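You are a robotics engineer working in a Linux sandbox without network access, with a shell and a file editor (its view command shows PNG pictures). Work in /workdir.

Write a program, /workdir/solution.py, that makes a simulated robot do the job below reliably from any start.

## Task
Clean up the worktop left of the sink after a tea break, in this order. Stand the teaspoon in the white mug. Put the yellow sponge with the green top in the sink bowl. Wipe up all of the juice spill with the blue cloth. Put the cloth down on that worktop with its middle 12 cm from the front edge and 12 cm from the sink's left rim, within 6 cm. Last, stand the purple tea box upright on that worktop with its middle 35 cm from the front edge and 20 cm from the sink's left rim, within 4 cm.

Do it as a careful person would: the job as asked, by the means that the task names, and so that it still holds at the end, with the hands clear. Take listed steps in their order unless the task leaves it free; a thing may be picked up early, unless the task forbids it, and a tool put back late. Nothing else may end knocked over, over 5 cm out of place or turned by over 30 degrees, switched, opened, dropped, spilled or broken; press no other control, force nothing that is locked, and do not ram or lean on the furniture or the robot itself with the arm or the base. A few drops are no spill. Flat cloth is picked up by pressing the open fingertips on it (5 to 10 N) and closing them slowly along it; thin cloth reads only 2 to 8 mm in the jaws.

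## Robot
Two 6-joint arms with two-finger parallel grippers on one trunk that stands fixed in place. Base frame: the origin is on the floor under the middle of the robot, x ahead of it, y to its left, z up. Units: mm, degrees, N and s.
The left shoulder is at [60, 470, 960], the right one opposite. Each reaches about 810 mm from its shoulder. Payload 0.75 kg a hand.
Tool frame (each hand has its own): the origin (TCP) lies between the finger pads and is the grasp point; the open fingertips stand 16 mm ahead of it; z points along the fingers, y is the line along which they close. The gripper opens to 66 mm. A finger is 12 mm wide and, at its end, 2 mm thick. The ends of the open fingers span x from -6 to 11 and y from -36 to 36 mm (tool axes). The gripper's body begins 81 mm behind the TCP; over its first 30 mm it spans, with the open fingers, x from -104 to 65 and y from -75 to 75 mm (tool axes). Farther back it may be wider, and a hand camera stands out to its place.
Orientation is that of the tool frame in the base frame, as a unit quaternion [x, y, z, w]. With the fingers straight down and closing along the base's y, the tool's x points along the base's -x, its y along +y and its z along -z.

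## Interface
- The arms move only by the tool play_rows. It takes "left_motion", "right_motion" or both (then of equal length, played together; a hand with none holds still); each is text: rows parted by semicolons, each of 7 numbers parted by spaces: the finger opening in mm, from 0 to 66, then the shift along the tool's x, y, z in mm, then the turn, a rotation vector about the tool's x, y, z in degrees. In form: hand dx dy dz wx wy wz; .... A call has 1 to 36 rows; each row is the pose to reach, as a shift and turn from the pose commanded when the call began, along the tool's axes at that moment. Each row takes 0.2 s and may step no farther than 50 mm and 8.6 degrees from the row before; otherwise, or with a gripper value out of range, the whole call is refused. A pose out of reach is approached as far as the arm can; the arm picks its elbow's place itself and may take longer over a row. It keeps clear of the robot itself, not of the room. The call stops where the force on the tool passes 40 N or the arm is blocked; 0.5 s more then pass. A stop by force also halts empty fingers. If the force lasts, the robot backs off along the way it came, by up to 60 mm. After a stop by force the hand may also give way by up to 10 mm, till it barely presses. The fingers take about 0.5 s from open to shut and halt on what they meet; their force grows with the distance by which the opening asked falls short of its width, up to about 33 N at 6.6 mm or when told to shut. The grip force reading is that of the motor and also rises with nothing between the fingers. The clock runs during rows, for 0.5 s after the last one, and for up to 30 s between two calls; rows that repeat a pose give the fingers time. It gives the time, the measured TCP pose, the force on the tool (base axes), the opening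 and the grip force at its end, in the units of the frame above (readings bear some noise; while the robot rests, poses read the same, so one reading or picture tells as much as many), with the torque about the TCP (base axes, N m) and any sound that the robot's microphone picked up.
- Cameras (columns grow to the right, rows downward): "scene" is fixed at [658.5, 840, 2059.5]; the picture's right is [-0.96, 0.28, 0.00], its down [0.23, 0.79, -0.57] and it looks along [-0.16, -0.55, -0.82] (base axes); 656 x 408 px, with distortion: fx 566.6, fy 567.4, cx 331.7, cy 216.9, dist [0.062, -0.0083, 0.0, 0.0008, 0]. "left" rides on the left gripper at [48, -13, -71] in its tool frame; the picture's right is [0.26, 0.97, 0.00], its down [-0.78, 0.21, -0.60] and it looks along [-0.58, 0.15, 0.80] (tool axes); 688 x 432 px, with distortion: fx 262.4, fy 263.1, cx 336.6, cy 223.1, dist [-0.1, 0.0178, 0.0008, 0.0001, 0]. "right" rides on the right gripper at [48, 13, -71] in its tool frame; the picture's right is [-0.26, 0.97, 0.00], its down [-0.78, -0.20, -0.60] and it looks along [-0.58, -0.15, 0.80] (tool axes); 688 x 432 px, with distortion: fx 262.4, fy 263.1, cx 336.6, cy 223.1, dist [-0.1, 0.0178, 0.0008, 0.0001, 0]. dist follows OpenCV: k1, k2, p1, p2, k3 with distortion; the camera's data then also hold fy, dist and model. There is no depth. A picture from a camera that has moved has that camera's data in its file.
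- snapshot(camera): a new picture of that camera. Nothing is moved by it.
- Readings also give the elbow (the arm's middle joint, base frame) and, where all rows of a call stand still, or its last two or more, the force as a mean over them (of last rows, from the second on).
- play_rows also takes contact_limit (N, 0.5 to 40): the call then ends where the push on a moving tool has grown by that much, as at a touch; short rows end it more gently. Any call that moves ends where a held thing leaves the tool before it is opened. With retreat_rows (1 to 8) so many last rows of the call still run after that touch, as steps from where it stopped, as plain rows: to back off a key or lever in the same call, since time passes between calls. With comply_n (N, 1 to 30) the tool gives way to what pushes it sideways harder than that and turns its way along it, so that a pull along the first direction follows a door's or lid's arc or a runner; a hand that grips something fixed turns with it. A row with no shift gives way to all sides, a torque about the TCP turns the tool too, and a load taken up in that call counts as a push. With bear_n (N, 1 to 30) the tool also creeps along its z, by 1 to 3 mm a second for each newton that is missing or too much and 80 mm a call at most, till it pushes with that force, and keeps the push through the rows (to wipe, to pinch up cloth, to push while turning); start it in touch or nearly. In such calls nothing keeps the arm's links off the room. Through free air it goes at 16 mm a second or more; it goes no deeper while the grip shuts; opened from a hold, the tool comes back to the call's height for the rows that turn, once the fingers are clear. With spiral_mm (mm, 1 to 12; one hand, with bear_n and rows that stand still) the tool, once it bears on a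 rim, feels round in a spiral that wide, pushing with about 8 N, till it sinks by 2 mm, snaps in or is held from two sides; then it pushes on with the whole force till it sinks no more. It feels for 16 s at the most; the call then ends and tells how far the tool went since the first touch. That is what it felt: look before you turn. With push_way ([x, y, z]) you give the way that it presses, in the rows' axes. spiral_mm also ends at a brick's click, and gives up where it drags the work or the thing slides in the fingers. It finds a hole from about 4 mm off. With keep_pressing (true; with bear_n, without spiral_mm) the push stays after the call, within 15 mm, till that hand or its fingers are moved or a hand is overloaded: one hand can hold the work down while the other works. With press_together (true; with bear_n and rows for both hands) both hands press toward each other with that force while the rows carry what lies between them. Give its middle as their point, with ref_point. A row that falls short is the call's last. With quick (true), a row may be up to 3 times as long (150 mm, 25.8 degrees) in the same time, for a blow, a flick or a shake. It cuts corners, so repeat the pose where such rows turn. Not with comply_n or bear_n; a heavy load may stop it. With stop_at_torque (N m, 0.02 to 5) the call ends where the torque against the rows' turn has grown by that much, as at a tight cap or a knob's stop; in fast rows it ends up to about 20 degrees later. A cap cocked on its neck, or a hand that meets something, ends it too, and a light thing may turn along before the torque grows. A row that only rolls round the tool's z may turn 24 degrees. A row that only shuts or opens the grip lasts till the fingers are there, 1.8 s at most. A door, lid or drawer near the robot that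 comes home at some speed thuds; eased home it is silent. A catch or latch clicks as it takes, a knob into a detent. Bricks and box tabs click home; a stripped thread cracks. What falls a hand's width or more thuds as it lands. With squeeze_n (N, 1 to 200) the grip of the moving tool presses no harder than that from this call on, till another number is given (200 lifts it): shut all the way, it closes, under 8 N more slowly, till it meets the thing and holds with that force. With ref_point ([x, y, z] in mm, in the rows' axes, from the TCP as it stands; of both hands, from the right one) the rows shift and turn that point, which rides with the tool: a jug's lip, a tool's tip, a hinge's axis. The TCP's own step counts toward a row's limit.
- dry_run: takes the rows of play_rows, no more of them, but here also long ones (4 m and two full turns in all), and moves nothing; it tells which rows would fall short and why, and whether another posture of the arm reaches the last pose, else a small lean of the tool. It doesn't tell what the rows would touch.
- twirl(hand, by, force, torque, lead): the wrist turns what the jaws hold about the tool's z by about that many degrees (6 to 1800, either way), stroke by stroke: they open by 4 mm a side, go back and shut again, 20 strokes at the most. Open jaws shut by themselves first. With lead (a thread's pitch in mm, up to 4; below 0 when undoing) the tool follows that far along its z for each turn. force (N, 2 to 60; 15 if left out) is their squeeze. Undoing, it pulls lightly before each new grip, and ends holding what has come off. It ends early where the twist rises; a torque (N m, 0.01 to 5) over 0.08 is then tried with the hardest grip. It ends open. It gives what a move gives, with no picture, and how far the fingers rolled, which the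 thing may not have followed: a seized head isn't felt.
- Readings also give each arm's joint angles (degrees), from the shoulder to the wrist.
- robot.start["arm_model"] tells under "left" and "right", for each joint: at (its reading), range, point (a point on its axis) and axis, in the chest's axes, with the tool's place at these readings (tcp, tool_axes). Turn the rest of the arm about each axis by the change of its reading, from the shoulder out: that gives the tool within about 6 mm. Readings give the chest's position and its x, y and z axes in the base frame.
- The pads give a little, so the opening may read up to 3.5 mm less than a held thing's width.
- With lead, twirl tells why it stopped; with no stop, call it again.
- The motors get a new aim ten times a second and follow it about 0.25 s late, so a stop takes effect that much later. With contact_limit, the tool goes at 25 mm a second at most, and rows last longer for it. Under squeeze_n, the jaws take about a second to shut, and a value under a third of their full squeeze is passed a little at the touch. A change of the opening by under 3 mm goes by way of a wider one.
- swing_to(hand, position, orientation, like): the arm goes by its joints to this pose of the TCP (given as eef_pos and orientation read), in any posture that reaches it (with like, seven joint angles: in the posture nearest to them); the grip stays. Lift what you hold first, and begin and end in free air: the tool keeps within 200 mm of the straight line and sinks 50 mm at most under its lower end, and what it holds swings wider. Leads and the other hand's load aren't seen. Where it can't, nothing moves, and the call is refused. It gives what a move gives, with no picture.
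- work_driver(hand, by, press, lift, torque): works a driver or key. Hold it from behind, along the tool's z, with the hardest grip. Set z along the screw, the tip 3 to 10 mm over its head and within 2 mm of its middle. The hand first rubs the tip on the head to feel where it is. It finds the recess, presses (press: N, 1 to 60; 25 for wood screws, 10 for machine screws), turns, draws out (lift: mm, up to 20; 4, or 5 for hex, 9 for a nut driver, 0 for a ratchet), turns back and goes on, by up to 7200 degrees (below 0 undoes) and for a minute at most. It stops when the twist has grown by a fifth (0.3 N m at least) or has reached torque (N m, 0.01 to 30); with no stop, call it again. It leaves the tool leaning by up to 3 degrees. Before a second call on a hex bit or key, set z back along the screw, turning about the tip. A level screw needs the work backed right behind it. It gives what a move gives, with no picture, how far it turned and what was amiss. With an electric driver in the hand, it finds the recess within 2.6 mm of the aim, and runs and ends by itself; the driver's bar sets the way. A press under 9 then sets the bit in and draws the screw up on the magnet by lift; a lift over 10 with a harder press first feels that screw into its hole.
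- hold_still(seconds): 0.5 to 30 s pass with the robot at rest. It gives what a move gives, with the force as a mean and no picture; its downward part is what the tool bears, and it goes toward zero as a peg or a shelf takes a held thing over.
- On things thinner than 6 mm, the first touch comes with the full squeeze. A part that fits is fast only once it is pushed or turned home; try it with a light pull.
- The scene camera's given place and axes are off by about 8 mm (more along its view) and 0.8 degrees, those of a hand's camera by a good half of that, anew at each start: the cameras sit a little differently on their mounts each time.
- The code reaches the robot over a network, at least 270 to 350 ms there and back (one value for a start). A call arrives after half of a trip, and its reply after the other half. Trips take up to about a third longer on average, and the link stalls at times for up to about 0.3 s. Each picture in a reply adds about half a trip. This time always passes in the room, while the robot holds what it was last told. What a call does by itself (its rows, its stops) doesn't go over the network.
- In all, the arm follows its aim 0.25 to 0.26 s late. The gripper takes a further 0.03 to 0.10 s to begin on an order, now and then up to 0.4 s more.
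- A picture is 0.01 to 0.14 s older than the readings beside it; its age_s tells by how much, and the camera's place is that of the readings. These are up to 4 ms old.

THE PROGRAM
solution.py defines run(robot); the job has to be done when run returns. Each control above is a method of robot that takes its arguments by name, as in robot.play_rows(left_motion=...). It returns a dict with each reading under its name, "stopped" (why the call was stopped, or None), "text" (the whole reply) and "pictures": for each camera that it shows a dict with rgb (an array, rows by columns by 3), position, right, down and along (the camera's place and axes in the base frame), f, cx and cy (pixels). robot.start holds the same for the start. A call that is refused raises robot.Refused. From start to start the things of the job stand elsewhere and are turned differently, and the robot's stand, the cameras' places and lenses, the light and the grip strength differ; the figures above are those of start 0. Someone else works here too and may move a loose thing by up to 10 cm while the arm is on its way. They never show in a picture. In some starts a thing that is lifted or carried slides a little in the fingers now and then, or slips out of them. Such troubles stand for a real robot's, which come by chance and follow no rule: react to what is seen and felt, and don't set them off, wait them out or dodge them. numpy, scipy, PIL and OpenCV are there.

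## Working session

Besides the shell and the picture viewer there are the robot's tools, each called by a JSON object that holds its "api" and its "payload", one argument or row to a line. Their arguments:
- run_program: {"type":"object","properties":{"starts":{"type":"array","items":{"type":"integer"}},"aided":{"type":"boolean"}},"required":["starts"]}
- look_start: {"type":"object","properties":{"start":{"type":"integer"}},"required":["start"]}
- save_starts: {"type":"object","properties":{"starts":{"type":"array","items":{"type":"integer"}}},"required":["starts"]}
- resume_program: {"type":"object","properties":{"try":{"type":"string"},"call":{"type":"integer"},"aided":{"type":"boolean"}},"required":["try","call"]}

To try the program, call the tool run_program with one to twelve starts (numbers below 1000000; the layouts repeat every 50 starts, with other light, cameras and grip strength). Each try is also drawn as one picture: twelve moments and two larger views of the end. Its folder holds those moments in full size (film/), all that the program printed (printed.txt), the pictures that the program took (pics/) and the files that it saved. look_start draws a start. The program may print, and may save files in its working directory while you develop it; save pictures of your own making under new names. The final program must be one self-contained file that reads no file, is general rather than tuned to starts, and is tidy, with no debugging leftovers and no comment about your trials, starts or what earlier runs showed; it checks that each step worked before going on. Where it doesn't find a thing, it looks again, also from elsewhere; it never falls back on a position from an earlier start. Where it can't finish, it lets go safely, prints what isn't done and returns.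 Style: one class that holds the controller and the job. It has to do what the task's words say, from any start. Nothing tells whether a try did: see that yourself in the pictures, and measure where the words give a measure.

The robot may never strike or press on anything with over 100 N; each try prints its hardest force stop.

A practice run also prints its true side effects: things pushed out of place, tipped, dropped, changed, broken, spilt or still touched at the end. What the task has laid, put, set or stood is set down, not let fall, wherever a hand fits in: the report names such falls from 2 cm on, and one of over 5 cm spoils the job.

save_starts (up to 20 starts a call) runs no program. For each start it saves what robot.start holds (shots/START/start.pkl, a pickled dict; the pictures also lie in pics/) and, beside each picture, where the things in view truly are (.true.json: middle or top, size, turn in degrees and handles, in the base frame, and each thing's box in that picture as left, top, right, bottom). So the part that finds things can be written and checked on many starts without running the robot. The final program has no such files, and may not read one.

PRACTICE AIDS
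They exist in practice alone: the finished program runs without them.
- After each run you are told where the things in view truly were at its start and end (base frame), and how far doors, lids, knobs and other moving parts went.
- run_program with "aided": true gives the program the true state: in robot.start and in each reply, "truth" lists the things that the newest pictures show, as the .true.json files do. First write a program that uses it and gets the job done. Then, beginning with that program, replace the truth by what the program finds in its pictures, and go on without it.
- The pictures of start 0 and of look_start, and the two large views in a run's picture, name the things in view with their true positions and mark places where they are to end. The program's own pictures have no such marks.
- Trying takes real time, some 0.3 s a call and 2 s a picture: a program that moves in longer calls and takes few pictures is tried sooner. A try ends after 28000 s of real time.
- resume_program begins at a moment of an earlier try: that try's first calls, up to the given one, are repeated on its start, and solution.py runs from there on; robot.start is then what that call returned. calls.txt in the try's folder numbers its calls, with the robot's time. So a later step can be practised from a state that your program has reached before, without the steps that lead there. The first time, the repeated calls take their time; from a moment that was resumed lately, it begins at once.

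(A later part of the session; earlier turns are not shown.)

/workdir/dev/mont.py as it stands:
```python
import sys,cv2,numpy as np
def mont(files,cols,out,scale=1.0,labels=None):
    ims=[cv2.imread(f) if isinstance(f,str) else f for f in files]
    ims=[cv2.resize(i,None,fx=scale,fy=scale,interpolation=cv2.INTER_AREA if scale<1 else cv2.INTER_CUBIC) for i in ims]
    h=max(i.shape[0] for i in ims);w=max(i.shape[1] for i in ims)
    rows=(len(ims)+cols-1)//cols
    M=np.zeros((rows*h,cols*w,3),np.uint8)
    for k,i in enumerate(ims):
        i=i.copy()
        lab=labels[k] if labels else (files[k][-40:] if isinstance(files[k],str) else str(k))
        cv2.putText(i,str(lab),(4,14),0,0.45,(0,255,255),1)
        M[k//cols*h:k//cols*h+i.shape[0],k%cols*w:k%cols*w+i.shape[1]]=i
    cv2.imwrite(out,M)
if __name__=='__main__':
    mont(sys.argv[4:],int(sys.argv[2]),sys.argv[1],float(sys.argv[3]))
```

```bash
cd /workdir && sed -n 930,1365p solution.py
```

```text
                    cost = base + 0.25 * side ** 2 + 0.03 * skew ** 2 + 0.6 * (86 - along)
                    tip = pose[:3] - along * axis + 0.1 * (abs(side) + abs(lean)) * UP
                    options.append((cost, turn, tip - turn @ FINGERTIP))
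        elif part == "spoon's neck":
            for flip, skew, lean, along in product((0, 180), range(-50, 51, 10), (10, 25, 38, 47), (40, 65, 80, 90)):
                turn, tip = self.attitude(pose[3] + flip + skew, lean), pose[:3] - along * axis
                cost = 18 + 0.003 * skew ** 2 + 0.05 * lean + 0.3 * abs(along - 80)
                options.append((cost, turn, tip - turn @ LEANING_TIP))
        elif part == "sponge":
            for flip, lean, along in product((0, 180), range(-40, 41, 5), (0, -12, 12)):
                turn = self.attitude(pose[3] + flip, lean)
                cost = 0.003 * lean ** 2 + 0.2 * abs(along)
                options.append((cost, turn, pose[:3] + along * axis + (5 + 0.05 * abs(lean)) * UP - turn @ FINGERTIP))
        else:
            for flip, lean in product((0, 180), range(20, 60, 4)):
                turn = self.attitude(pose[3] + flip, lean)
                options.append((0.04 * (lean - 48) ** 2, turn, pose[:3] + 67 * UP))
        return [(cost, turn, [place, place + (GRIPS[part].hover + 14) * UP]) for cost, turn, place in options]

    def plan_grasp(self, hand, part):
        grip = GRIPS[part]
        return self.choose(hand, self.grasps(hand, part), self.obstacles(hand, grip.thing), opening=grip.opening)

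    def approach(self, hand, part):
        """Comes nearer to a part look by look, till the fingers are just over it; gives the place to grip it."""
        name, opening, hover, _, _ = GRIPS[part]

        def planned():
            grasp = self.plan_grasp(hand, part)
            if grasp is None:
                raise RuntimeError(f"the {hand} hand cannot get at the {part}")
            return grasp[1:]

        doubted = False
        for _ in range(4):
            before = self.where(name)
            middle = np.concatenate(self.placed(self.shapes[name][-1][1], before)).mean(0)
            turn = planned()[0]
            if name == "tea box":
                turn = self.attitude(self.angle(turn[:, 1]) - 90, 5)
            found = self.locate(name, [self.behold(hand, middle, turn, 115)], before)
            if found is None:
                found = self.locate(name, self.look_round(hand, middle), before)
            if found is None:
                raise RuntimeError(f"the {name} has left its place")
            self.places[name], moved = found, np.linalg.norm(found[:2] - before[:2])
            if moved > 25:
                continue
            turn, (place, above) = planned()
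            self.opening[hand] = opening
            self.travel(hand, above, turn, 25, self.posture(hand, place, turn))
            self.settle(hand, place + hover * UP)
            view = self.glance(hand)
            proofs = [self.evidence(view, name)]
            closer = self.refine(name, found, [view], proofs)
            shift = self.placed([(place - found[:3]) @ self.turn(found[3] * UP)], closer)[0] - place
            agreement = self.support(name, closer, [view], proofs)[1]
            stays = np.linalg.norm(shift) < 12 and abs(shift @ turn[:, 1]) < 5
            if stays and agreement > (0.1 if name == "spoon" else 0.5):
                return place + 0.5 * (shift @ turn[:, 1]) * turn[:, 1] * [1, 1, 0]
            # The near view shows only a part of the thing, so two far views that agree overrule it.
            if doubted and moved < 10:
                return place
            self.rise(hand, 40)
            self.opening[hand], doubted = 66.0, True
        raise RuntimeError(f"the {name} does not stay in its place")

    def straddle_box(self, hand, place):
        """The open fingers are barely wider than the box, so they feel their way past its rim."""
        grip, across = GRIPS["tea box"], self.attitudes[hand][:, 1]
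        for aside in (0, -2.5, 2.5, -4.5, 4.5):
            above = place + (grip.hover - 3) * UP + aside * across
            if aside:
                self.rise(hand, above[2] + 14 - self.pose(hand)[0][2])
                self.settle(hand, above)
            else:
                self.move(hand, above, rest=1)
            self.press(hand, above, place[2])
            if self.pose(hand)[0][2] < place[2] + 7:
                self.grip(hand, 50.0, 4, squeeze_n=grip.squeeze)
                if self.width(hand) > grip.least:
                    return
                self.grip(hand, grip.opening)
        raise RuntimeError("the fingers do not get past the rim of the tea box")

    def pick(self, hand, part):
        """Grips a part and lifts it a little."""
        place, grip, name = self.approach(hand, part), GRIPS[part], GRIPS[part].thing
        if name == "spoon":
            # The spoon is flat, so the fingertips shut along the worktop.
            aim = self.lower(hand, place, grip.hover - 3, 3)
            if aim is not None:
                for opening in np.arange(grip.opening - 13, 10, -11):
                    self.grip(hand, opening)
                self.move(hand, aim - 3 * UP, rest=1, pressing=True)
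        elif name == "tea box":
            self.straddle_box(hand, place)
        else:
            self.move(hand, place, step=6, rest=1)
        self.grip(hand, 0.0, 6 if grip.squeeze < 8 else 2, squeeze_n=grip.squeeze)
        if name == "sponge":
            self.shapes[name] = SPONGE_ON_ITS_SIDE if self.width(hand) < 36 else THINGS[name]
        pose = self.where(name)
        if name == "spoon":
            skew = (self.angle(self.attitudes[hand][:, 1]) - pose[3]) % 180 - 90
            tip = place + self.attitudes[hand] @ FINGERTIP
            pose = np.r_[tip + self.turn(skew * UP) @ (pose[:3] - tip), pose[3] + skew]
        self.take(hand, name, np.concatenate(self.placed(self.shapes[name][0][1], pose)), pose)
        self.rise(hand, 32, step=10)

    def look_round(self, hand, place):
        """Views of a place and its surroundings from three sides, and from others at the next attempt."""
        bearing = self.bearing(hand, place)
        headings = bearing + np.array([-50, 0, 50]) + (0, -20, 20)[self.attempt % 3]
        return [self.behold(hand, place, self.attitude(heading, 25, bearing), 200) for heading in headings]

    def plan_release(self, hand, goal, slack, tilts=(0,), along=None):
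        """The turn and place of the tool that leave the load at a goal, and the way out for the open fingers."""
        load, bearing = self.load[hand], self.bearing(hand, goal)
        hover, facing = (GRIPS[load["name"]].hover + 14) * UP, self.angle(load["turn"][:, 1]) - 90
        shifts = [0 * UP] + [part / 3 * self.heading(way) for way in range(0, 360, 30) for part in (1, 2, 3)]
        least_depth, options = min(self.depth(goal) - 1, 60), []
        for spin, tilt in product(range(-165, 166, 15), tilts):
            turn = (self.turn(tilt * self.heading(bearing - 90)) @ self.turn((bearing + spin - facing) * UP)
                    @ load["turn"])
            cost = 0.02 * abs(spin) + 0.3 * abs(tilt)
            cost += 0 if along is None else 30 * np.sin(np.radians(bearing + spin - along)) ** 2
            # Fingertips that rise along the sponge catch on its top edge, so they leave past one of its ends.
            ways = {"sponge": [by * self.heading(bearing + spin) + 6 * UP for by in (-80, 80)],
                    "cloth": [10 * UP - 30 * turn[:, 2]]}.get(load["name"], [3 * UP])
            for shift, way in product(shifts, ways):
                foot = goal + slack * shift
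                place = foot - turn @ load["foot"]
                if min(self.depth(foot), self.depth(foot + way)) > least_depth:
                    options.append((cost + 8 * np.linalg.norm(shift), turn,
                                    [place, place + way, place + way + hover, place + hover]))
        choice = self.choose(hand, options, self.obstacles(hand), 25, opening=66)
        if choice is None:
            raise RuntimeError(f"there is no room to set the {load['name']} down")
        _, turn, (place, beyond, _, _) = choice
        return turn, place, beyond - place

    def set_down(self, hand, goal, **choices):
        """Carries the load to a place, lowers it till it bears and takes the hand away; gives where it is left."""
        load = self.load[hand]
        turn, place, way_out = self.plan_release(hand, goal, **choices)
        self.travel(hand, place + 32 * UP, turn, 22, self.posture(hand, place, turn))
        self.lower(hand, place, 21, 10)
        self.let_go(hand)
        self.move(hand, self.pose(hand)[0] + way_out, step=10)
        if load["name"] == "sponge":
            self.shed_sponge(hand, way_out * [1, 1, 0])
        else:
            self.rise(hand, 50, step=10)
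        return np.r_[place + turn @ load["foot"], self.angle(turn[:, 1]) - 90]

    def shed_sponge(self, hand, way_out):
        """Makes sure that the sponge does not cling to a fingertip, while it cannot yet fall far from it."""
        low, turn = self.pose(hand)[0], self.attitudes[hand]

        def clings(side):
            self.move(hand, low + 42 * UP + 12 * side * turn[:, 1], step=12, rest=1)
            view = self.look(hand)
            tip = self.project(view, FINGERTIP + [0, 33 * side, 0], self.true_mount(hand, self.offset[hand]))
            pixels = np.argwhere(np.isin(self.colours(view), [GREEN, YELLOW]))[:, ::-1]
            return (np.linalg.norm(pixels - tip, axis=1) < 18).sum() > 15

        for height in (16, 0, 20, 24, 0, 18, 22, 0, 26, 28):
            self.move(hand, low + 44 * UP, step=10)
            if not (clings(1) or clings(-1)):
                return
            self.move(hand, low + height * UP, step=12)
            if height:
                self.grip(hand, 34.0, 2)
                self.grip(hand, 66.0, 2)
            else:
                low, way_out = low - way_out, -way_out
                self.move(hand, low, step=10)
        raise RuntimeError("the sponge clings to the fingers")

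    def put_back(self, hand):
        """Sets the load down where it came from; the spoon, where its handle is in easy reach."""
        if not self.holds(hand):
            return
        load = self.load[hand]
        if load["name"] == "spoon":
            room = (self.placed([HAND_ON_SPOON], load["home"])[0] - load["place"]) @ load["turn"]
            load.update(points=np.r_[load["points"], room], foot=room[0])
            easy = self.model["left"]["point"][0] + 450 * self.heading(self.bearing("left", load["home"]))
            self.set_down(hand, np.r_[easy[:2], self.top], slack=105 if hand == "left" else 210)
        else:
            tilts = (0,) if load["name"] == "tea box" else (0, 10, -15, 20)
            self.set_down(hand, load["home"][:3], slack=40, tilts=tilts)

    def put_below(self, hand):
        if self.holds(hand):
            self.press(hand, self.pose(hand)[0], self.top - SINK_DEPTH)

    def withdraw(self, hand):
        self.let_go(hand)
        self.rise(hand, min(self.top + 170 - self.pose(hand)[0][2], 60))
        self.rise(hand, self.top + 170 - self.pose(hand)[0][2])

    def recover(self):
        """Puts back what the hands still hold, or else lowers it where it is, and raises them."""
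        self.state = self.robot.hold_still(seconds=2)
        for hand, remedy in product(HANDS, (self.put_back, self.put_below, self.withdraw)):
            self.succeeds(f"clear the {hand} hand", remedy, hand)

    def succeeds(self, words, action, *arguments):
        """Whether an action runs to its end; if not, says why."""
        try:
            action(*arguments)
        except (RuntimeError, ValueError, cv2.error, self.robot.Refused) as error:
            print(f"{words}: {error}")
            return False
        return True

    # ----------------------------------------------------------------------- job

    def plan_insertion(self, hand, bowl):
        """How to hold a spoon whose bowl lies at this place of the tool frame, so that it stands on the mug's floor."""
        mug = self.where("mug")
        way = (bowl - [3, 0, 12]) * [1, 0, 1]
        end = bowl * [1, 0, 1] + 23 * way / np.linalg.norm(way)
        options = []
        for spin, slope, inward in product(range(-75, 76, 15), (66, 72, 78, 84), (8, 14)):
            heading, lean = self.bearing(hand, mug) + spin, slope - np.degrees(np.arctan2(way[2], abs(way[0])))
            turn = self.attitude(heading + (0 if way[0] > 0 else 180), lean, heading)
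            place = mug[:3] - inward * self.heading(heading) + 8 * UP - turn @ end
            if lean < 96:
                options.append((0.03 * abs(spin + 20) + 0.1 * abs(slope - 72), turn,
                                [place + height * UP for height in (0, 60, 120)]))
        choice = self.choose(hand, options, self.obstacles(hand, "spoon"), loaded=False, opening=GRIPS["spoon"].opening)
        return choice if choice and choice[0] < 45 else None

    def insert_spoon(self, hand):
        # The bowl lies higher where the fingers have rolled the spoon onto its edge.
        bowl = self.load[hand]["foot"] + (7 if self.width(hand) > 4 else 14) * self.load[hand]["turn"][2]
        for _ in range(3):
            mug, choice = self.where("mug"), self.plan_insertion(hand, bowl)
            if choice is None or hand == "right":
                raise RuntimeError("the spoon has to be gripped anew to go into the mug")
            _, turn, (place, _, _) = choice
            self.travel(hand, place + 120 * UP, turn, 30, self.posture(hand, place, turn))
            self.settle(hand, place + 105 * UP)
            self.watch(mug[:3] + 60 * UP, self.spot(190, 0, 210))
            if self.where("mug") is mug:
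                break
        self.move(hand, place + 21 * UP, step=12, rest=1)
        self.press(hand, place + 21 * UP, place[2] - 3, lag=3)
        self.let_go(hand, 30.0)
        self.move(hand, self.pose(hand)[0] - 45 * turn[:, 2] + 10 * UP, step=15)
        self.opening[hand] = 66.0
        self.rise(hand, 60, step=25)

    def spoon_stands(self, hand):
        """Whether the spoon's handle shows over the mug's rim."""
        rim = self.where("mug")[:3] + 110 * UP
        bearing, views = self.bearing(hand, rim), self.look_round(hand, rim)
        views.append(self.behold(hand, rim + 70 * self.heading(bearing), self.attitude(bearing + 130, 45, bearing), 90))
        return self.shows_handle(views)

    def shows_handle(self, views):
        mug, proofs = self.where("mug"), []
        mug = self.places["mug"] = self.refine("mug", mug, views, [self.evidence(view, "mug") for view in views])
        for view in views:
            # From its edge the handle is a mere line, and nothing broad belongs to it.
            line = cv2.dilate(self.evidence(view, "handle")[0], np.ones((5, 5)))
            broad = ndimage.distance_transform_edt(np.isin(self.colours(view), [GREY, BROWN, STREAK])) > 9
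            proofs.append([np.where(ndimage.distance_transform_edt(~broad) > 15, line, 0)])
        poses = [np.r_[mug[:3], heading] for heading in range(0, 360, 2)]
        pose = self.refine("handle", max(poses, key=lambda p: self.fit("handle", p, views, proofs)), views, proofs)
        shown, agreement = self.support("handle", pose, views, proofs)
        return shown > 0.4 and agreement > 0.5 and np.linalg.norm(pose[:3] - mug[:3]) < 15

    def stand_spoon(self):
        self.park("right")
        if "spoon" in self.places or not self.spoon_stands("left"):
            ways = [("left", "spoon"), ("left", "spoon's neck"), ("right", "spoon's neck")]
            hand, part = min(ways, key=lambda way: (self.plan_grasp(*way) or [np.inf])[0] + 15 * ("right" in way))
            self.park(OTHER[hand])
            self.pick(hand, part)
            self.insert_spoon(hand)
            self.park("right")
            if not self.spoon_stands("left"):
                raise RuntimeError("the spoon is not to be seen in the mug")
        self.places.pop("spoon", None)
        self.wanted.remove("spoon")

    def sponge_lies_at(self, goal):
        """Whether the sponge shows about this place on the floor of the sink bowl."""
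        bearing = self.bearing("right", goal)
        view = self.behold("right", goal, self.attitude(bearing + (0, -30, 30)[self.attempt % 3], 20, bearing), 230)
        shown = self.share([view], [GREEN, YELLOW], goal[2] + 20 - self.top) > 0.5
        area = (shown & (np.linalg.norm(GRID[..., :2] - goal[:2], axis=2) < 150)).sum() * CELL ** 2
        return 1500 < area < 14000

    def sink_sponge(self):
        goal = self.spot(self.sink + 155, -160, -SINK_DEPTH)
        if "sponge" in self.places or not self.sponge_lies_at(goal):
            if self.plan_grasp("right", "sponge") is None:
                self.park("right")
                self.pick("left", "sponge")
                between = self.spot(80, 0) * [1, 0, 1] + [0, 50, 0]
                self.places["sponge"] = self.set_down("left", between, slack=50, along=self.bearing("right", between))
            self.park("left")
            self.pick("right", "sponge")
            self.set_down("right", goal, tilts=(0, 6, 12, 18), slack=30)
            if not self.sponge_lies_at(goal):
                raise RuntimeError("the sponge is not to be seen in the sink")
        self.wanted.remove("sponge")

    def pinch_cloth(self, hand):
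        """Presses the open fingertips on the cloth's middle, closes them along it and lifts it."""
        for _ in range(3):
            if self.cloth is None:
                raise RuntimeError("the cloth is not to be seen")
            middle = self.cloth.mean(0)
            bearing = self.bearing(hand, middle)
            view = self.behold(hand, middle + 30 * self.heading(bearing), self.attitude(bearing, 40), 170)
            self.cloth = self.find_cloth([view])
            if self.cloth is None:
                self.cloth = self.find_cloth([view] + self.look_round(hand, middle))
            if self.cloth is not None and np.linalg.norm(self.cloth.mean(0) - middle) < 20:
                break
        else:
            raise RuntimeError("the cloth does not stay in its place")
        options = []
        for inward, spin in product(range(0, 71, 10), (-5, -20, 10, -40, 30)):
            turn = self.attitude(bearing + spin, 45)
            place = middle - inward * self.heading(bearing) + 8 * UP - turn @ LEANING_TIP
            options.append((0.15 * inward + 0.1 * abs(spin), turn, [place, place + 30 * UP]))
        choice = self.choose(hand, options, self.obstacles(hand, "cloth"), opening=66)
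        if choice is None:
            raise RuntimeError(f"the {hand} hand cannot get at the cloth")
        _, turn, (place, above) = choice
        self.travel(hand, above, turn, 25, self.posture(hand, place, turn))
        self.move(hand, place + 10 * UP, step=8, rest=1)
        self.press(hand, place + 10 * UP, place[2] - 20, lag=13)
        for opening in (55.0, 44.0, 33.0, 22.0, 11.0, 0.0):
            self.grip(hand, opening, squeeze_n=200)
        self.take(hand, "cloth", 0.85 * self.cloth[::9] + 0.15 * middle, middle)
        self.cloth, self.load[hand]["home"] = None, self.spot(*CLOTH_GOAL)
        self.rise(hand, 55)

    def plan_strokes(self, hand, spill):
        """The turn of the hand and the corners of a path to and fro over these places."""
        middle, options = spill.mean(0), []
        for spin, lean, margin, inward in product(range(-60, 61, 15), (47, 41), (35, 20, 5), (0, 10, 20, 30)):
            heading = self.bearing(hand, middle) + spin
            turn, axes = self.attitude(heading, lean), self.turn(heading * UP)
            (near, right, _), (far, left, _) = np.percentile((spill - middle) @ axes, (0, 100), axis=0)
            lanes = (near + far) / 2 + np.repeat([0, -0.3, 0.3, 0], 2) * max(far - near, 60)
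            ends = np.tile([right - margin, left + margin, left + margin, right - margin], 2)
            tips = np.c_[np.minimum(lanes, lanes.max() - inward), ends, np.full(8, 15)]
            cost = 0.05 * abs(spin) + 0.3 * (47 - lean) + 0.3 * (35 - margin) + 0.3 * inward
            options.append((cost, turn, middle + tips @ axes.T - turn @ LEANING_TIP))
        choice = self.choose(hand, options, self.obstacles(hand))
        if choice is None:
            raise RuntimeError("the cloth cannot get at the spill")
        return choice[1:]

    def wipe(self, hand, spill, lag):
        """Rubs the cloth over these places, and takes it out of the way."""
        turn, places = self.plan_strokes(hand, spill)
        self.travel(hand, self.lifted(hand, places[0], turn, places[0][2] + 40), turn, step=25)
        self.move(hand, places[0] + 12 * UP, step=10, rest=1)
        aim = self.press(hand, places[0] + 12 * UP, places[0][2] - 25, lag)
        if aim is None:
            raise RuntimeError("the cloth does not meet the worktop")
        for place in places[1:]:
            self.move(hand, place + aim - places[0], step=12, pressing=True)
        self.rise(hand, 50)
        self.travel(hand, self.pose(hand)[0] - 170 * self.heading(self.bearing(hand, aim)) + 110 * UP, turn, 25)

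    def wipe_spill(self):
        if self.spill is None:
            raise RuntimeError("the spill is not to be seen")
        for rounds in range(6):
            if self.spill.sum() < 2:
                return
            self.park("right")
            if "left" not in self.load:
                self.pinch_cloth("left")
            spill = GRID[self.spill] + self.top * UP
            self.wipe("left", spill, min(11 + 3 * rounds, 16))
            views = [self.watch(spill.mean(0), self.spot(*stand)) for stand in ((120, -70, 220), (250, -80, 190))]
            # A pale patch is a smear of juice; one that outlasts three rounds is a shadow.
            self.find_juice(views, (JUICE, BROWN, GREY) if rounds < 3 else (JUICE, BROWN))
        if self.spill.sum() >= 2:
            raise RuntimeError("some juice is left")

    def lay_cloth(self):
        hand, goal = "left", self.spot(*CLOTH_GOAL)
        self.park("right")
        if hand not in self.load:
            self.pinch_cloth(hand)
        self.set_down(hand, goal, tilts=(0, -15, -30), slack=30)
        self.cloth = self.find_cloth(self.look_round(hand, goal))
        if self.cloth is None or np.linalg.norm(self.cloth.mean(0) - goal) > 45:
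            raise RuntimeError("the cloth does not lie at its place")

    def stand_box(self):
        hand, goal = "left", self.spot(*BOX_GOAL)
        self.pick(hand, "tea box")
        self.set_down(hand, goal, slack=16)
        view = self.behold(hand, goal + 77 * UP, self.attitude(self.bearing(hand, goal), 40))
        pose = self.locate("tea box", [view], np.r_[goal, 0])
        if pose is None or np.linalg.norm(pose[:3] - goal) > 28:
            raise RuntimeError("the tea box does not stand at its place")
        self.places["tea box"] = pose

    def achieves(self, words, step):
        """Tries a step till it has worked; after a mishap, clears the hands and looks round anew."""
        for attempt in range(ATTEMPTS):
            self.attempt = attempt
            known = self.views and not attempt or self.succeeds("look round", self.take_stock)
            if known and self.succeeds(words, step):
                return True
            self.recover()
        return False

    def run(self):
        steps = [("stand the teaspoon in the mug", self.stand_spoon), ("put the sponge in the sink", self.sink_sponge),
                 ("wipe up the juice", self.wipe_spill), ("put the cloth down", self.lay_cloth),
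                 ("stand the tea box at its place", self.stand_box)]
        while steps and self.achieves(*steps[0]):
            steps.pop(0)
        for hand in HANDS:
            self.succeeds(f"clear the {hand} hand", self.park, hand)
        print("Not done: " + "; ".join(words for words, _ in steps) if steps else "The job is done.")


def run(robot):
    TeaBreakCleaner(robot).run()
```

```bash
cd /workdir
ls runs/029_start20/pics/*.png | xargs -n1 basename | tr '\n' ' '; echo; head -5 runs/029_start20/calls.txt | cut -c1-200; grep -n snapshot runs/029_start20/calls.txt | cut -c1-100 | tail -30; cat runs/029_start20/pics/$(ls runs/029_start20/pics | grep json | tail -1)
```

```text
000_left.png 000_right.png 000_scene.png 004_right.png 006_right.png 009_right.png 011_right.png 014_right.png 016_right.png 019_right.png 023_left.png 025_left.png 028_left.png 030_left.png 033_left.png 035_left.png 038_left.png 040_left.png 043_left.png 046_left.png 051_left.png 073_right.png 093_left.png 095_left.png 097_left.png 100_left.png 104_right.png 108_right.png 132_right.png 134_right.png 136_right.png 140_left.png 185_right.png 187_right.png 204_left.png 206_left.png 208_left.png 210_left.png 214_left.png 249_left.png 
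1 2.7 s play_rows
2 5.4 s play_rows
3 5.7 s snapshot
4 9.4 s play_rows
5 9.8 s snapshot
18:18 34.1 s snapshot
20:20 36.8 s snapshot
22:22 40.2 s snapshot
24:24 43.4 s snapshot
26:26 46.9 s snapshot
28:28 50.1 s snapshot
30:30 53.7 s snapshot
32:32 57.1 s snapshot
34:34 61.4 s snapshot
36:36 75.8 s snapshot
40:40 83.2 s snapshot
57:57 113.3 s snapshot
73:73 141.9 s snapshot
75:75 145.4 s snapshot
77:77 148.8 s snapshot
79:79 153.2 s snapshot
82:82 163.2 s snapshot
86:86 168.9 s snapshot
106:106 206.5 s snapshot
108:108 209.0 s snapshot
110:110 213.4 s snapshot
113:113 222.2 s snapshot
153:153 296.4 s snapshot
155:155 299.1 s snapshot
170:170 329.0 s snapshot
172:172 332.4 s snapshot
174:174 335.8 s snapshot
176:176 340.1 s snapshot
180:180 346.2 s snapshot
212:212 394.6 s snapshot
{"position": [473.6, 224.8, 1042.1], "right": [0.3064, 0.936, -0.1735], "down": [0.2634, 0.0917, 0.9603], "along": [0.9147, -0.3398, -0.2184], "f": 262.4, "cx": 336.6, "cy": 223.1, "fy": 263.1, "dist": [-0.1, 0.0178, 0.0008, 0.0001, 0], "model": "radial", "age_s": 0.121}
```

```bash
cd /workdir && cat > dev/fin.py <<'E'
# check of final runs from pics only: fin.py RUN start:mugx,mugy,sinky ...
import sys,glob,json,os,cv2,numpy as np
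sys.path.insert(0,'/workdir/dev')
from mont import mont
def load(d):
    out=[]
    for f in sorted(glob.glob(d+'/pics/*.png')):
        n,c=os.path.basename(f)[:-4].split('_')
        if c=='scene' or not os.path.exists(f[:-4]+'.json'): continue
        out.append((int(n),c,f,json.load(open(f[:-4]+'.json'))))
    return out
def proj(j,p):
    l=(np.array(p)-j['position'])@np.array([j['right'],j['down'],j['along']]).T
    if l[2]<20: return None,0
    x,y=l[:2]/l[2]; r=x*x+y*y; k=1+r*(j['dist'][0]+r*j['dist'][1])
    return np.array([j['f']*x*k+j['cx'],j['fy']*y*k+j['cy']]),np.linalg.norm(l)
def crop(v,p,mm,lab):
    px,d=proj(v[3],p); im=cv2.imread(v[2]); s=max(int(mm*v[3]['f']/d),50)
    c=cv2.getRectSubPix(cv2.copyMakeBorder(im,300,300,300,300,0),(2*s,2*s),tuple(map(float,px+300)))
    c=cv2.resize(c,(240,240),interpolation=cv2.INTER_CUBIC)
    c=(255*(c/max(np.percentile(c,99),1)).clip(0,1)**.8).astype(np.uint8)
    return c,'%s %d%s'%(lab,v[0],v[1][0])
def inside(v,p,m=25):
    px,d=proj(v[3],p); return px is not None and m<px[0]<688-m and m<px[1]<300
run=sys.argv[1]; I=[];L=[]
for a in sys.argv[2:]:
    s,r=a.split(':'); mx,my,sy=map(float,r.split(','))
    V=load(f'/workdir/runs/{run}_start{s}'); mug=[mx,my,940]; spill=[601,sy+217+138,850]
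    R=[v for v in V if v[1]=='right']
    late=[v for v in V if v[0]>R[-1][0] and inside(v,mug)]
    quad=[i for i in range(19,len(V)-4) if V[i][1]=='right' and all(w[1]=='left' for w in V[i+1:i+5])]
    pre=[v for v in V[3:18] if inside(v,spill,50)]
    T=[crop(V[quad[0]+2],mug,90,s+' mug'),crop((late or [V[quad[0]+3]])[-1],mug,90,s+' mug late'),crop(pre[-1],spill,110,s+' before'),crop(R[-2],spill,110,s+' after'),crop(R[-1],spill,110,s+' after'),crop(V[-1],[640,sy+417,890],130,s+' end')]
    I+=[t[0] for t in T];L+=[t[1] for t in T]
mont(I,6,'/workdir/v/%s.jpg'%os.environ.get('O','a'),1.0,L)
E
O=a python3 dev/fin.py 029 20:596,335,-267 21:575,381,-317 22:578,306,-317 23:513,356,-317; O=b python3 dev/fin.py 029 24:610,362,-317 25:471,295,-317 26:540,294,-317 27:580,308,-317;  O=c python3 dev/fin.py 029 28:411,342,-317 29:629,374,-267 30:517,388,-317 31:572,379,-267
```

```text
(no output)
```

View /workdir/v/a.jpg

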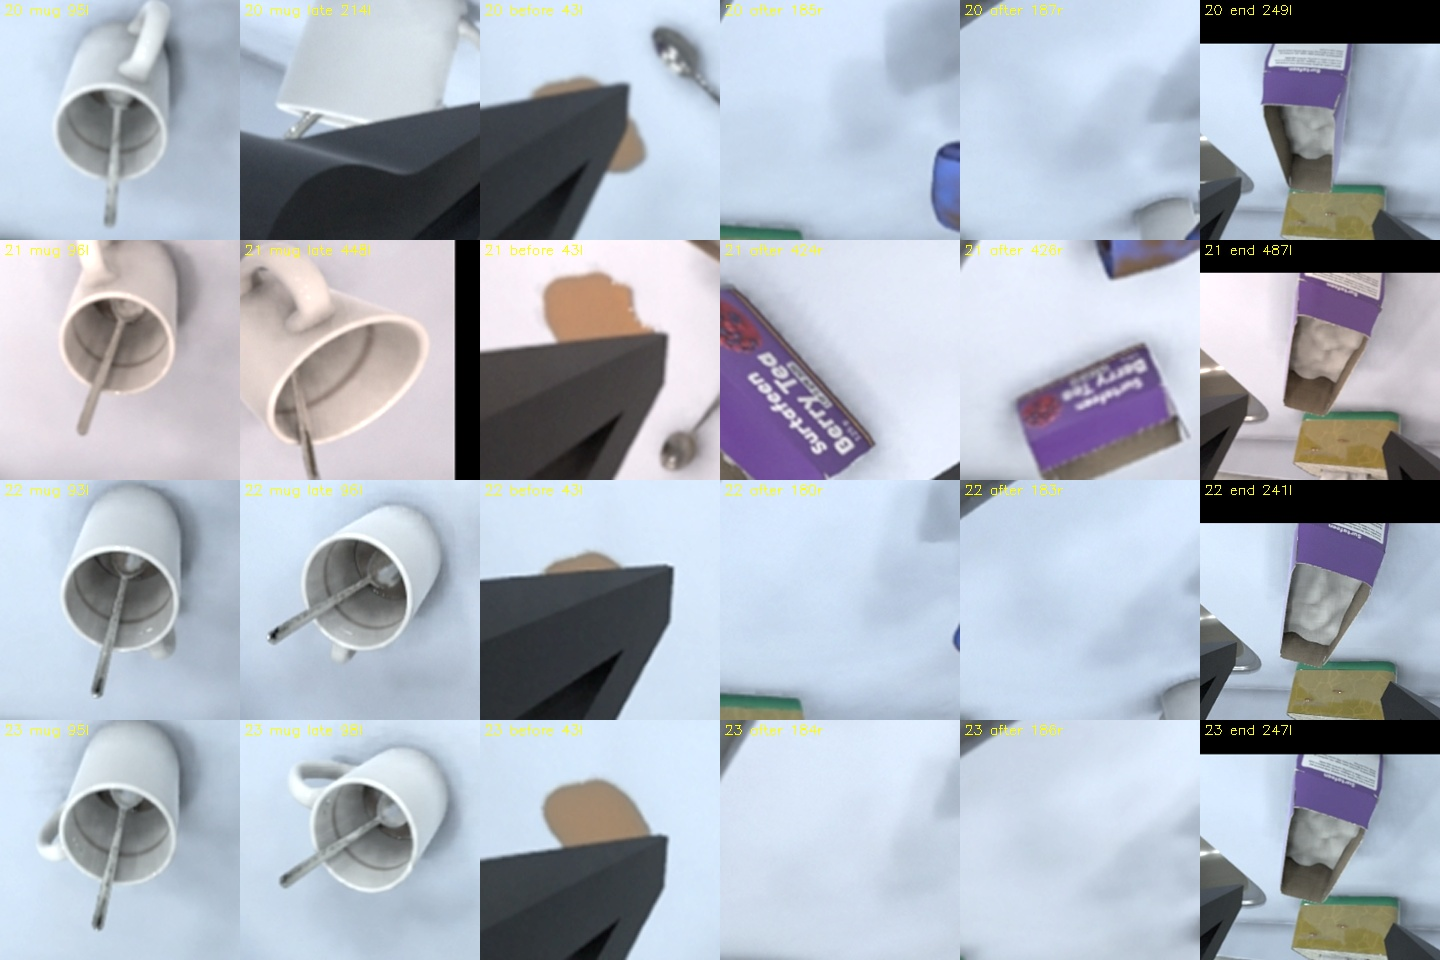

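View /workdir/v/b.jpg

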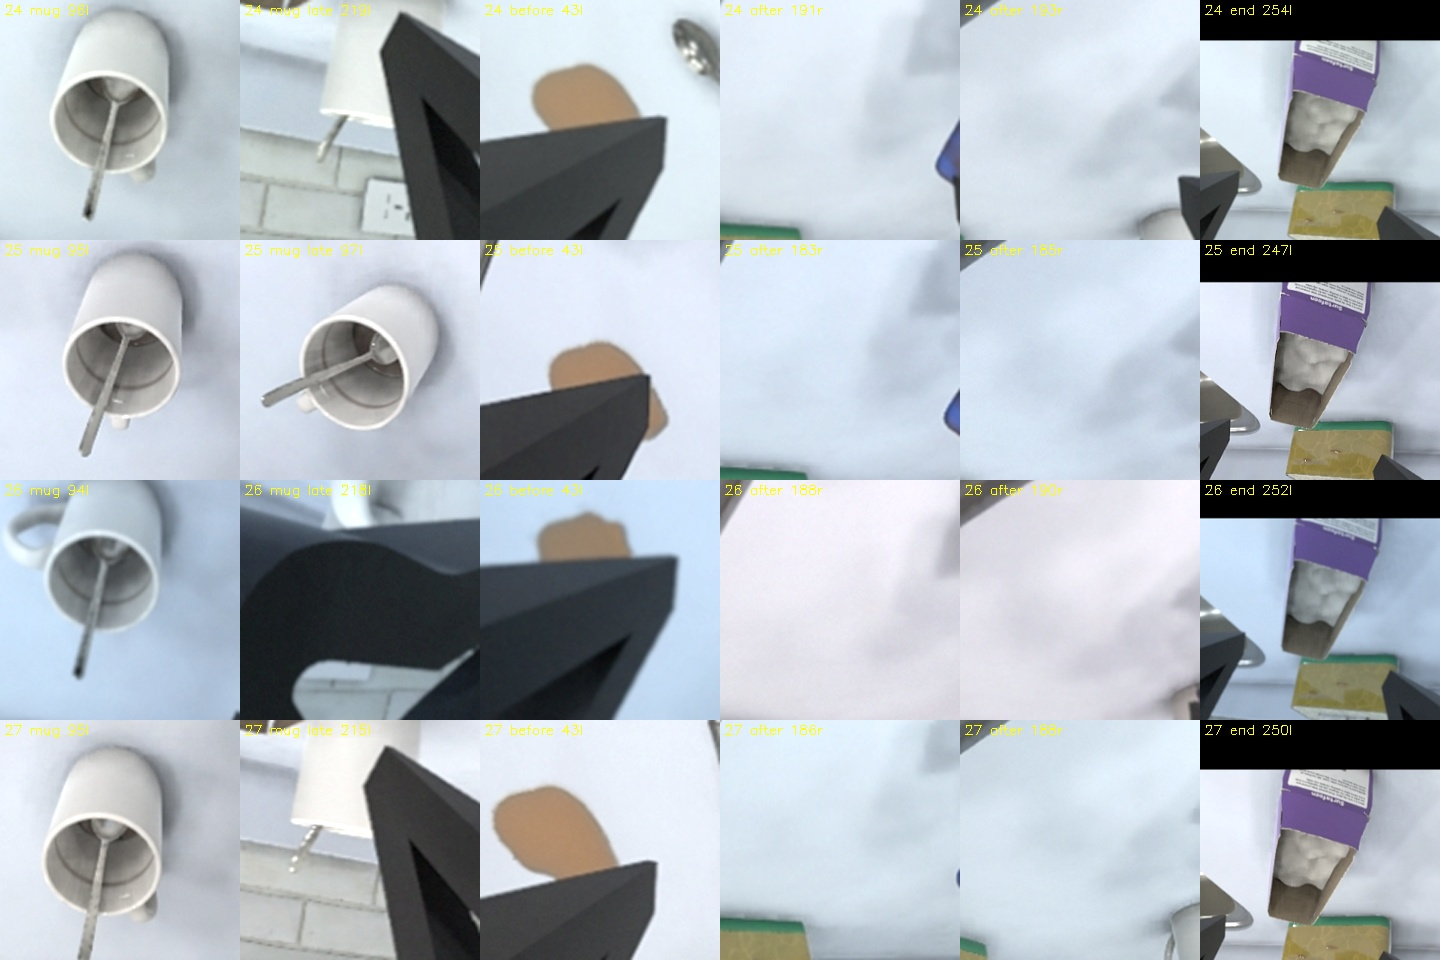

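View /workdir/v/c.jpg

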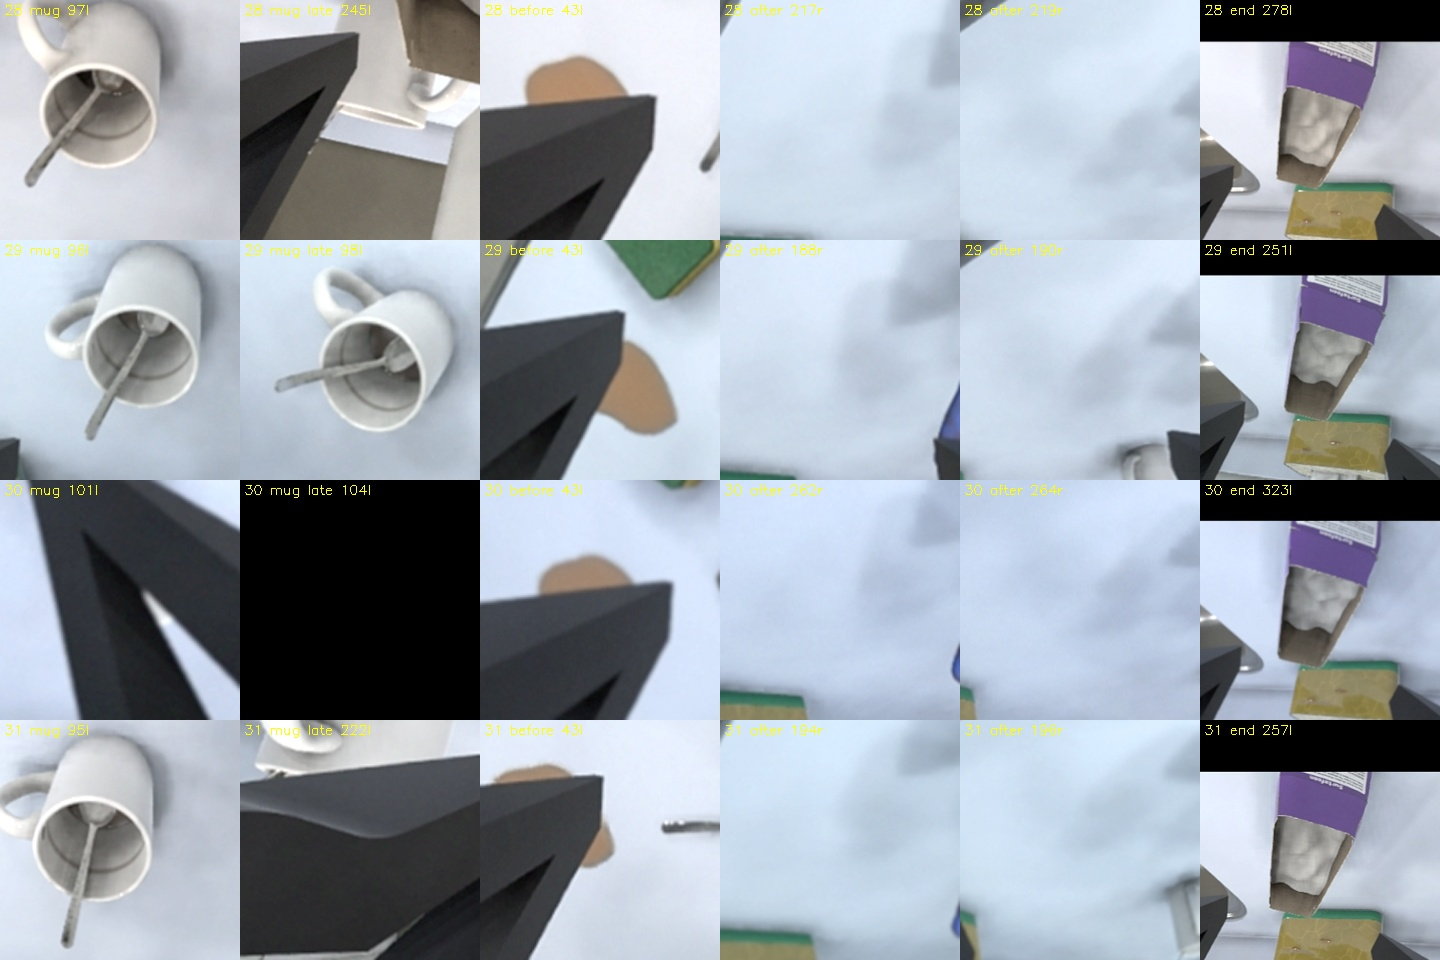

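```bash
cd /workdir && ls runs/029_start21/pics/*.png | xargs -n1 basename | sed 's/.png//' | tr '\n' ' '; echo; echo; ls runs/029_start30/pics/*.png | xargs -n1 basename | sed 's/.png//' | tr '\n' ' '; echo; grep -v "snapshot$\|play_rows$" runs/029_start21/calls.txt | cut -c1-220; grep -v "snapshot$\|play_rows$" runs/029_start30/calls.txt | cut -c1-220
```

```text
000_left 000_right 000_scene 004_right 006_right 009_right 011_right 014_right 016_right 019_right 023_left 025_left 028_left 030_left 033_left 035_left 038_left 040_left 043_left 046_left 052_left 075_right 093_left 096_left 098_left 100_left 105_right 109_right 134_right 136_right 138_right 142_left 186_right 188_right 205_left 207_left 209_left 220_right 222_right 224_right 226_right 228_right 231_right 233_right 236_left 238_left 240_left 242_left 245_left 247_left 249_left 251_left 253_left 256_left 258_left 290_left 292_left 294_left 305_right 307_right 309_right 311_right 313_right 315_right 317_right 321_left 323_left 325_left 327_left 329_left 331_left 333_left 336_left 338_left 340_left 375_left 377_left 379_left 381_left 385_left 414_right 416_right 418_right 420_right 422_right 424_right 426_right 429_left 431_left 434_left 436_left 438_left 440_left 442_left 444_left 446_left 448_left 452_left 487_left 

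000_left 000_right 000_scene 004_right 006_right 009_right 011_right 014_right 016_right 019_right 023_left 025_left 028_left 030_left 033_left 035_left 038_left 040_left 043_left 046_left 051_left 080_right 082_right 085_right 088_right 090_right 093_right 095_right 099_left 101_left 104_left 106_left 108_left 111_left 113_left 115_left 118_left 121_left 127_left 147_right 165_left 167_left 170_left 172_left 176_right 180_right 202_right 205_right 207_right 210_left 212_left 215_left 217_left 262_right 264_right 279_left 281_left 283_left 285_left 290_left 323_left 
176 330.8 s hold_still
255 464.5 s hold_still
358 639.3 s hold_still
54 107.0 s hold_still
```

```bash
cd /workdir && P=runs/029_start21/pics; Q=runs/029_start30/pics; python3 dev/mont.py v/a.jpg 3 0.7 $P/186_right.png $P/188_right.png $Q/167_left.png $P/205_left.png $P/207_left.png $P/209_left.png $P/290_left.png $P/292_left.png $P/294_left.png $P/375_left.png $P/377_left.png $P/379_left.png; python3 -c "
import cv2;print(cv2.imread('runs/029_start21/film/11_770s.png').shape)"
```

```text
(400, 640, 3)
```

View /workdir/v/a.jpg

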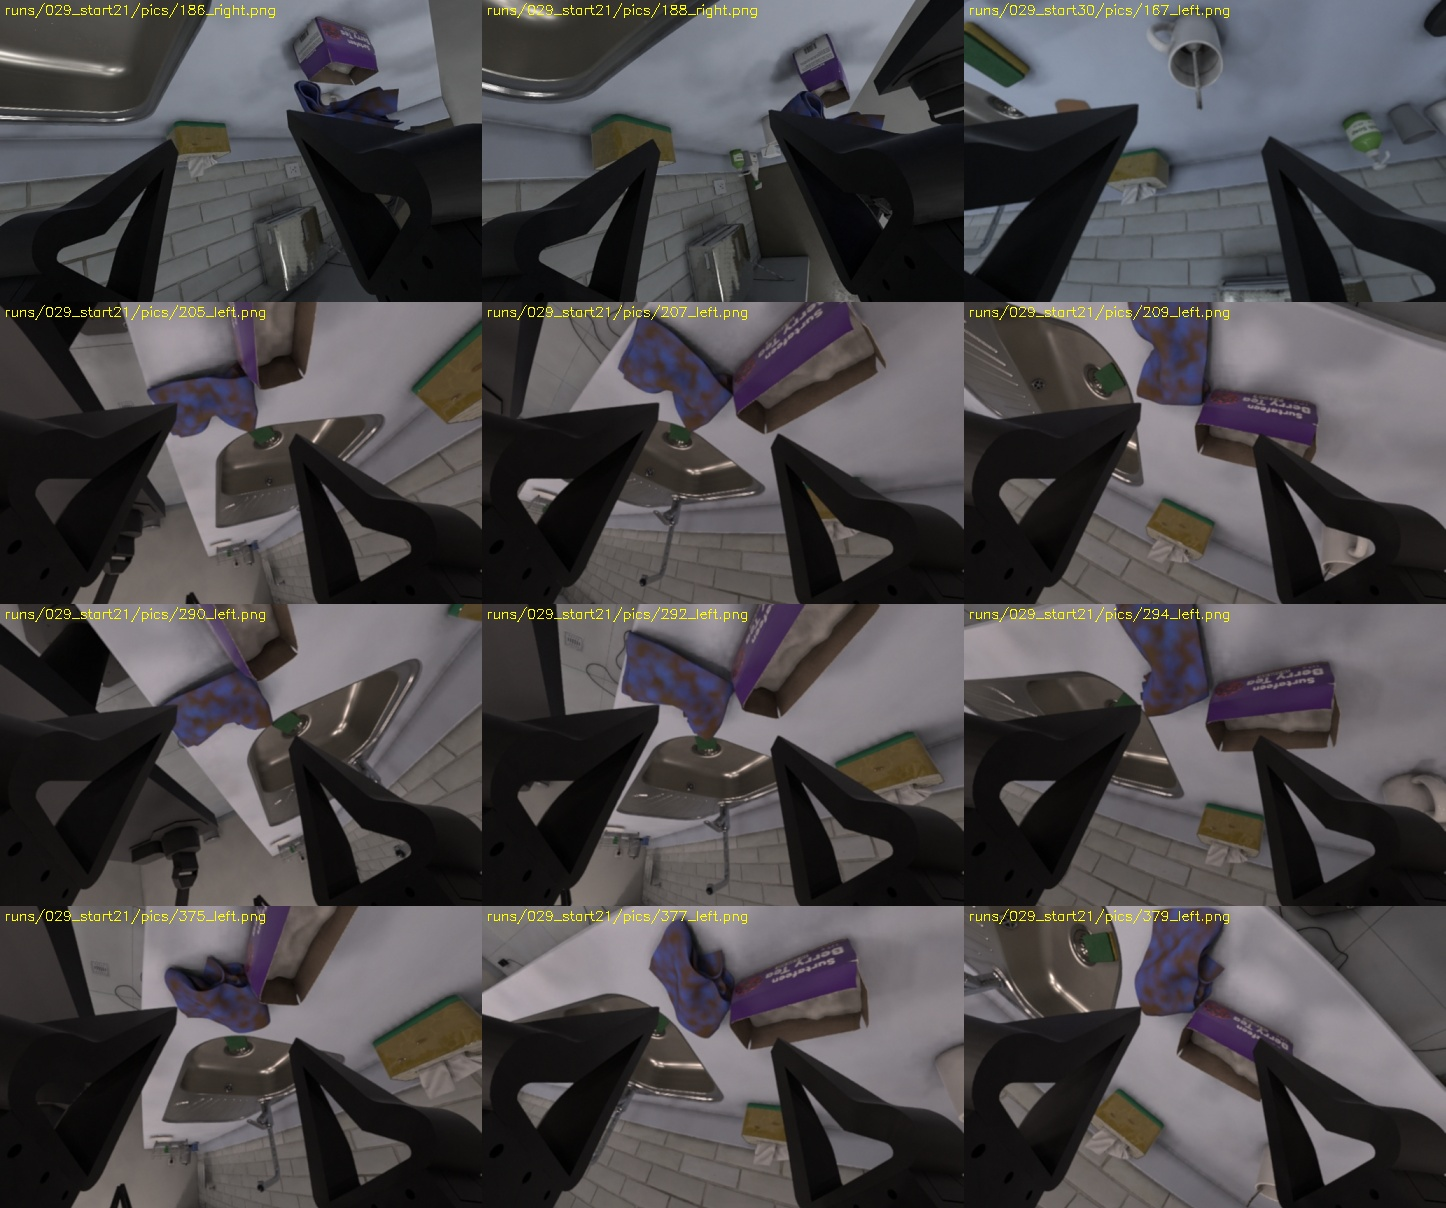

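```bash
cd /workdir && cat > dev/meas.py <<'E'
# meas.py start:sinkx,sinky,clothx,clothy,boxx,boxy ...
import sys,numpy as np
for a in sys.argv[1:]:
    s,r=a.split(':'); sx,sy,cx,cy,bx,by=map(float,r.split(',')); fx,ry=sx-335.5,sy+217
    print(s,'cloth %.0f box %.0f'%(np.hypot(cx-fx-120,cy-ry-120),np.hypot(bx-fx-350,by-ry-200)))
E
python3 dev/meas.py 20:626,-267,411,66,635,147 21:625,-317,403,-4,633,100 22:625,-317,406,19,633,104 23:625,-317,413,7,635,98 24:625,-317,405,8,636,100 25:625,-317,411,-5,634,96 26:626,-317,407,24,635,98 27:626,-317,410,14,635,100 28:625,-317,413,11,633,102 29:625,-267,436,61,636,151 30:625,-317,421,4,636,97 31:625,-267,423,52,633,149
```

```text
20 cloth 4 box 6
21 cloth 25 box 6
22 cloth 4 box 8
23 cloth 13 box 5
24 cloth 13 box 4
25 cloth 25 box 7
26 cloth 5 box 6
27 cloth 6 box 6
28 cloth 10 box 7
29 cloth 28 box 4
30 cloth 20 box 5
31 cloth 22 box 7
```

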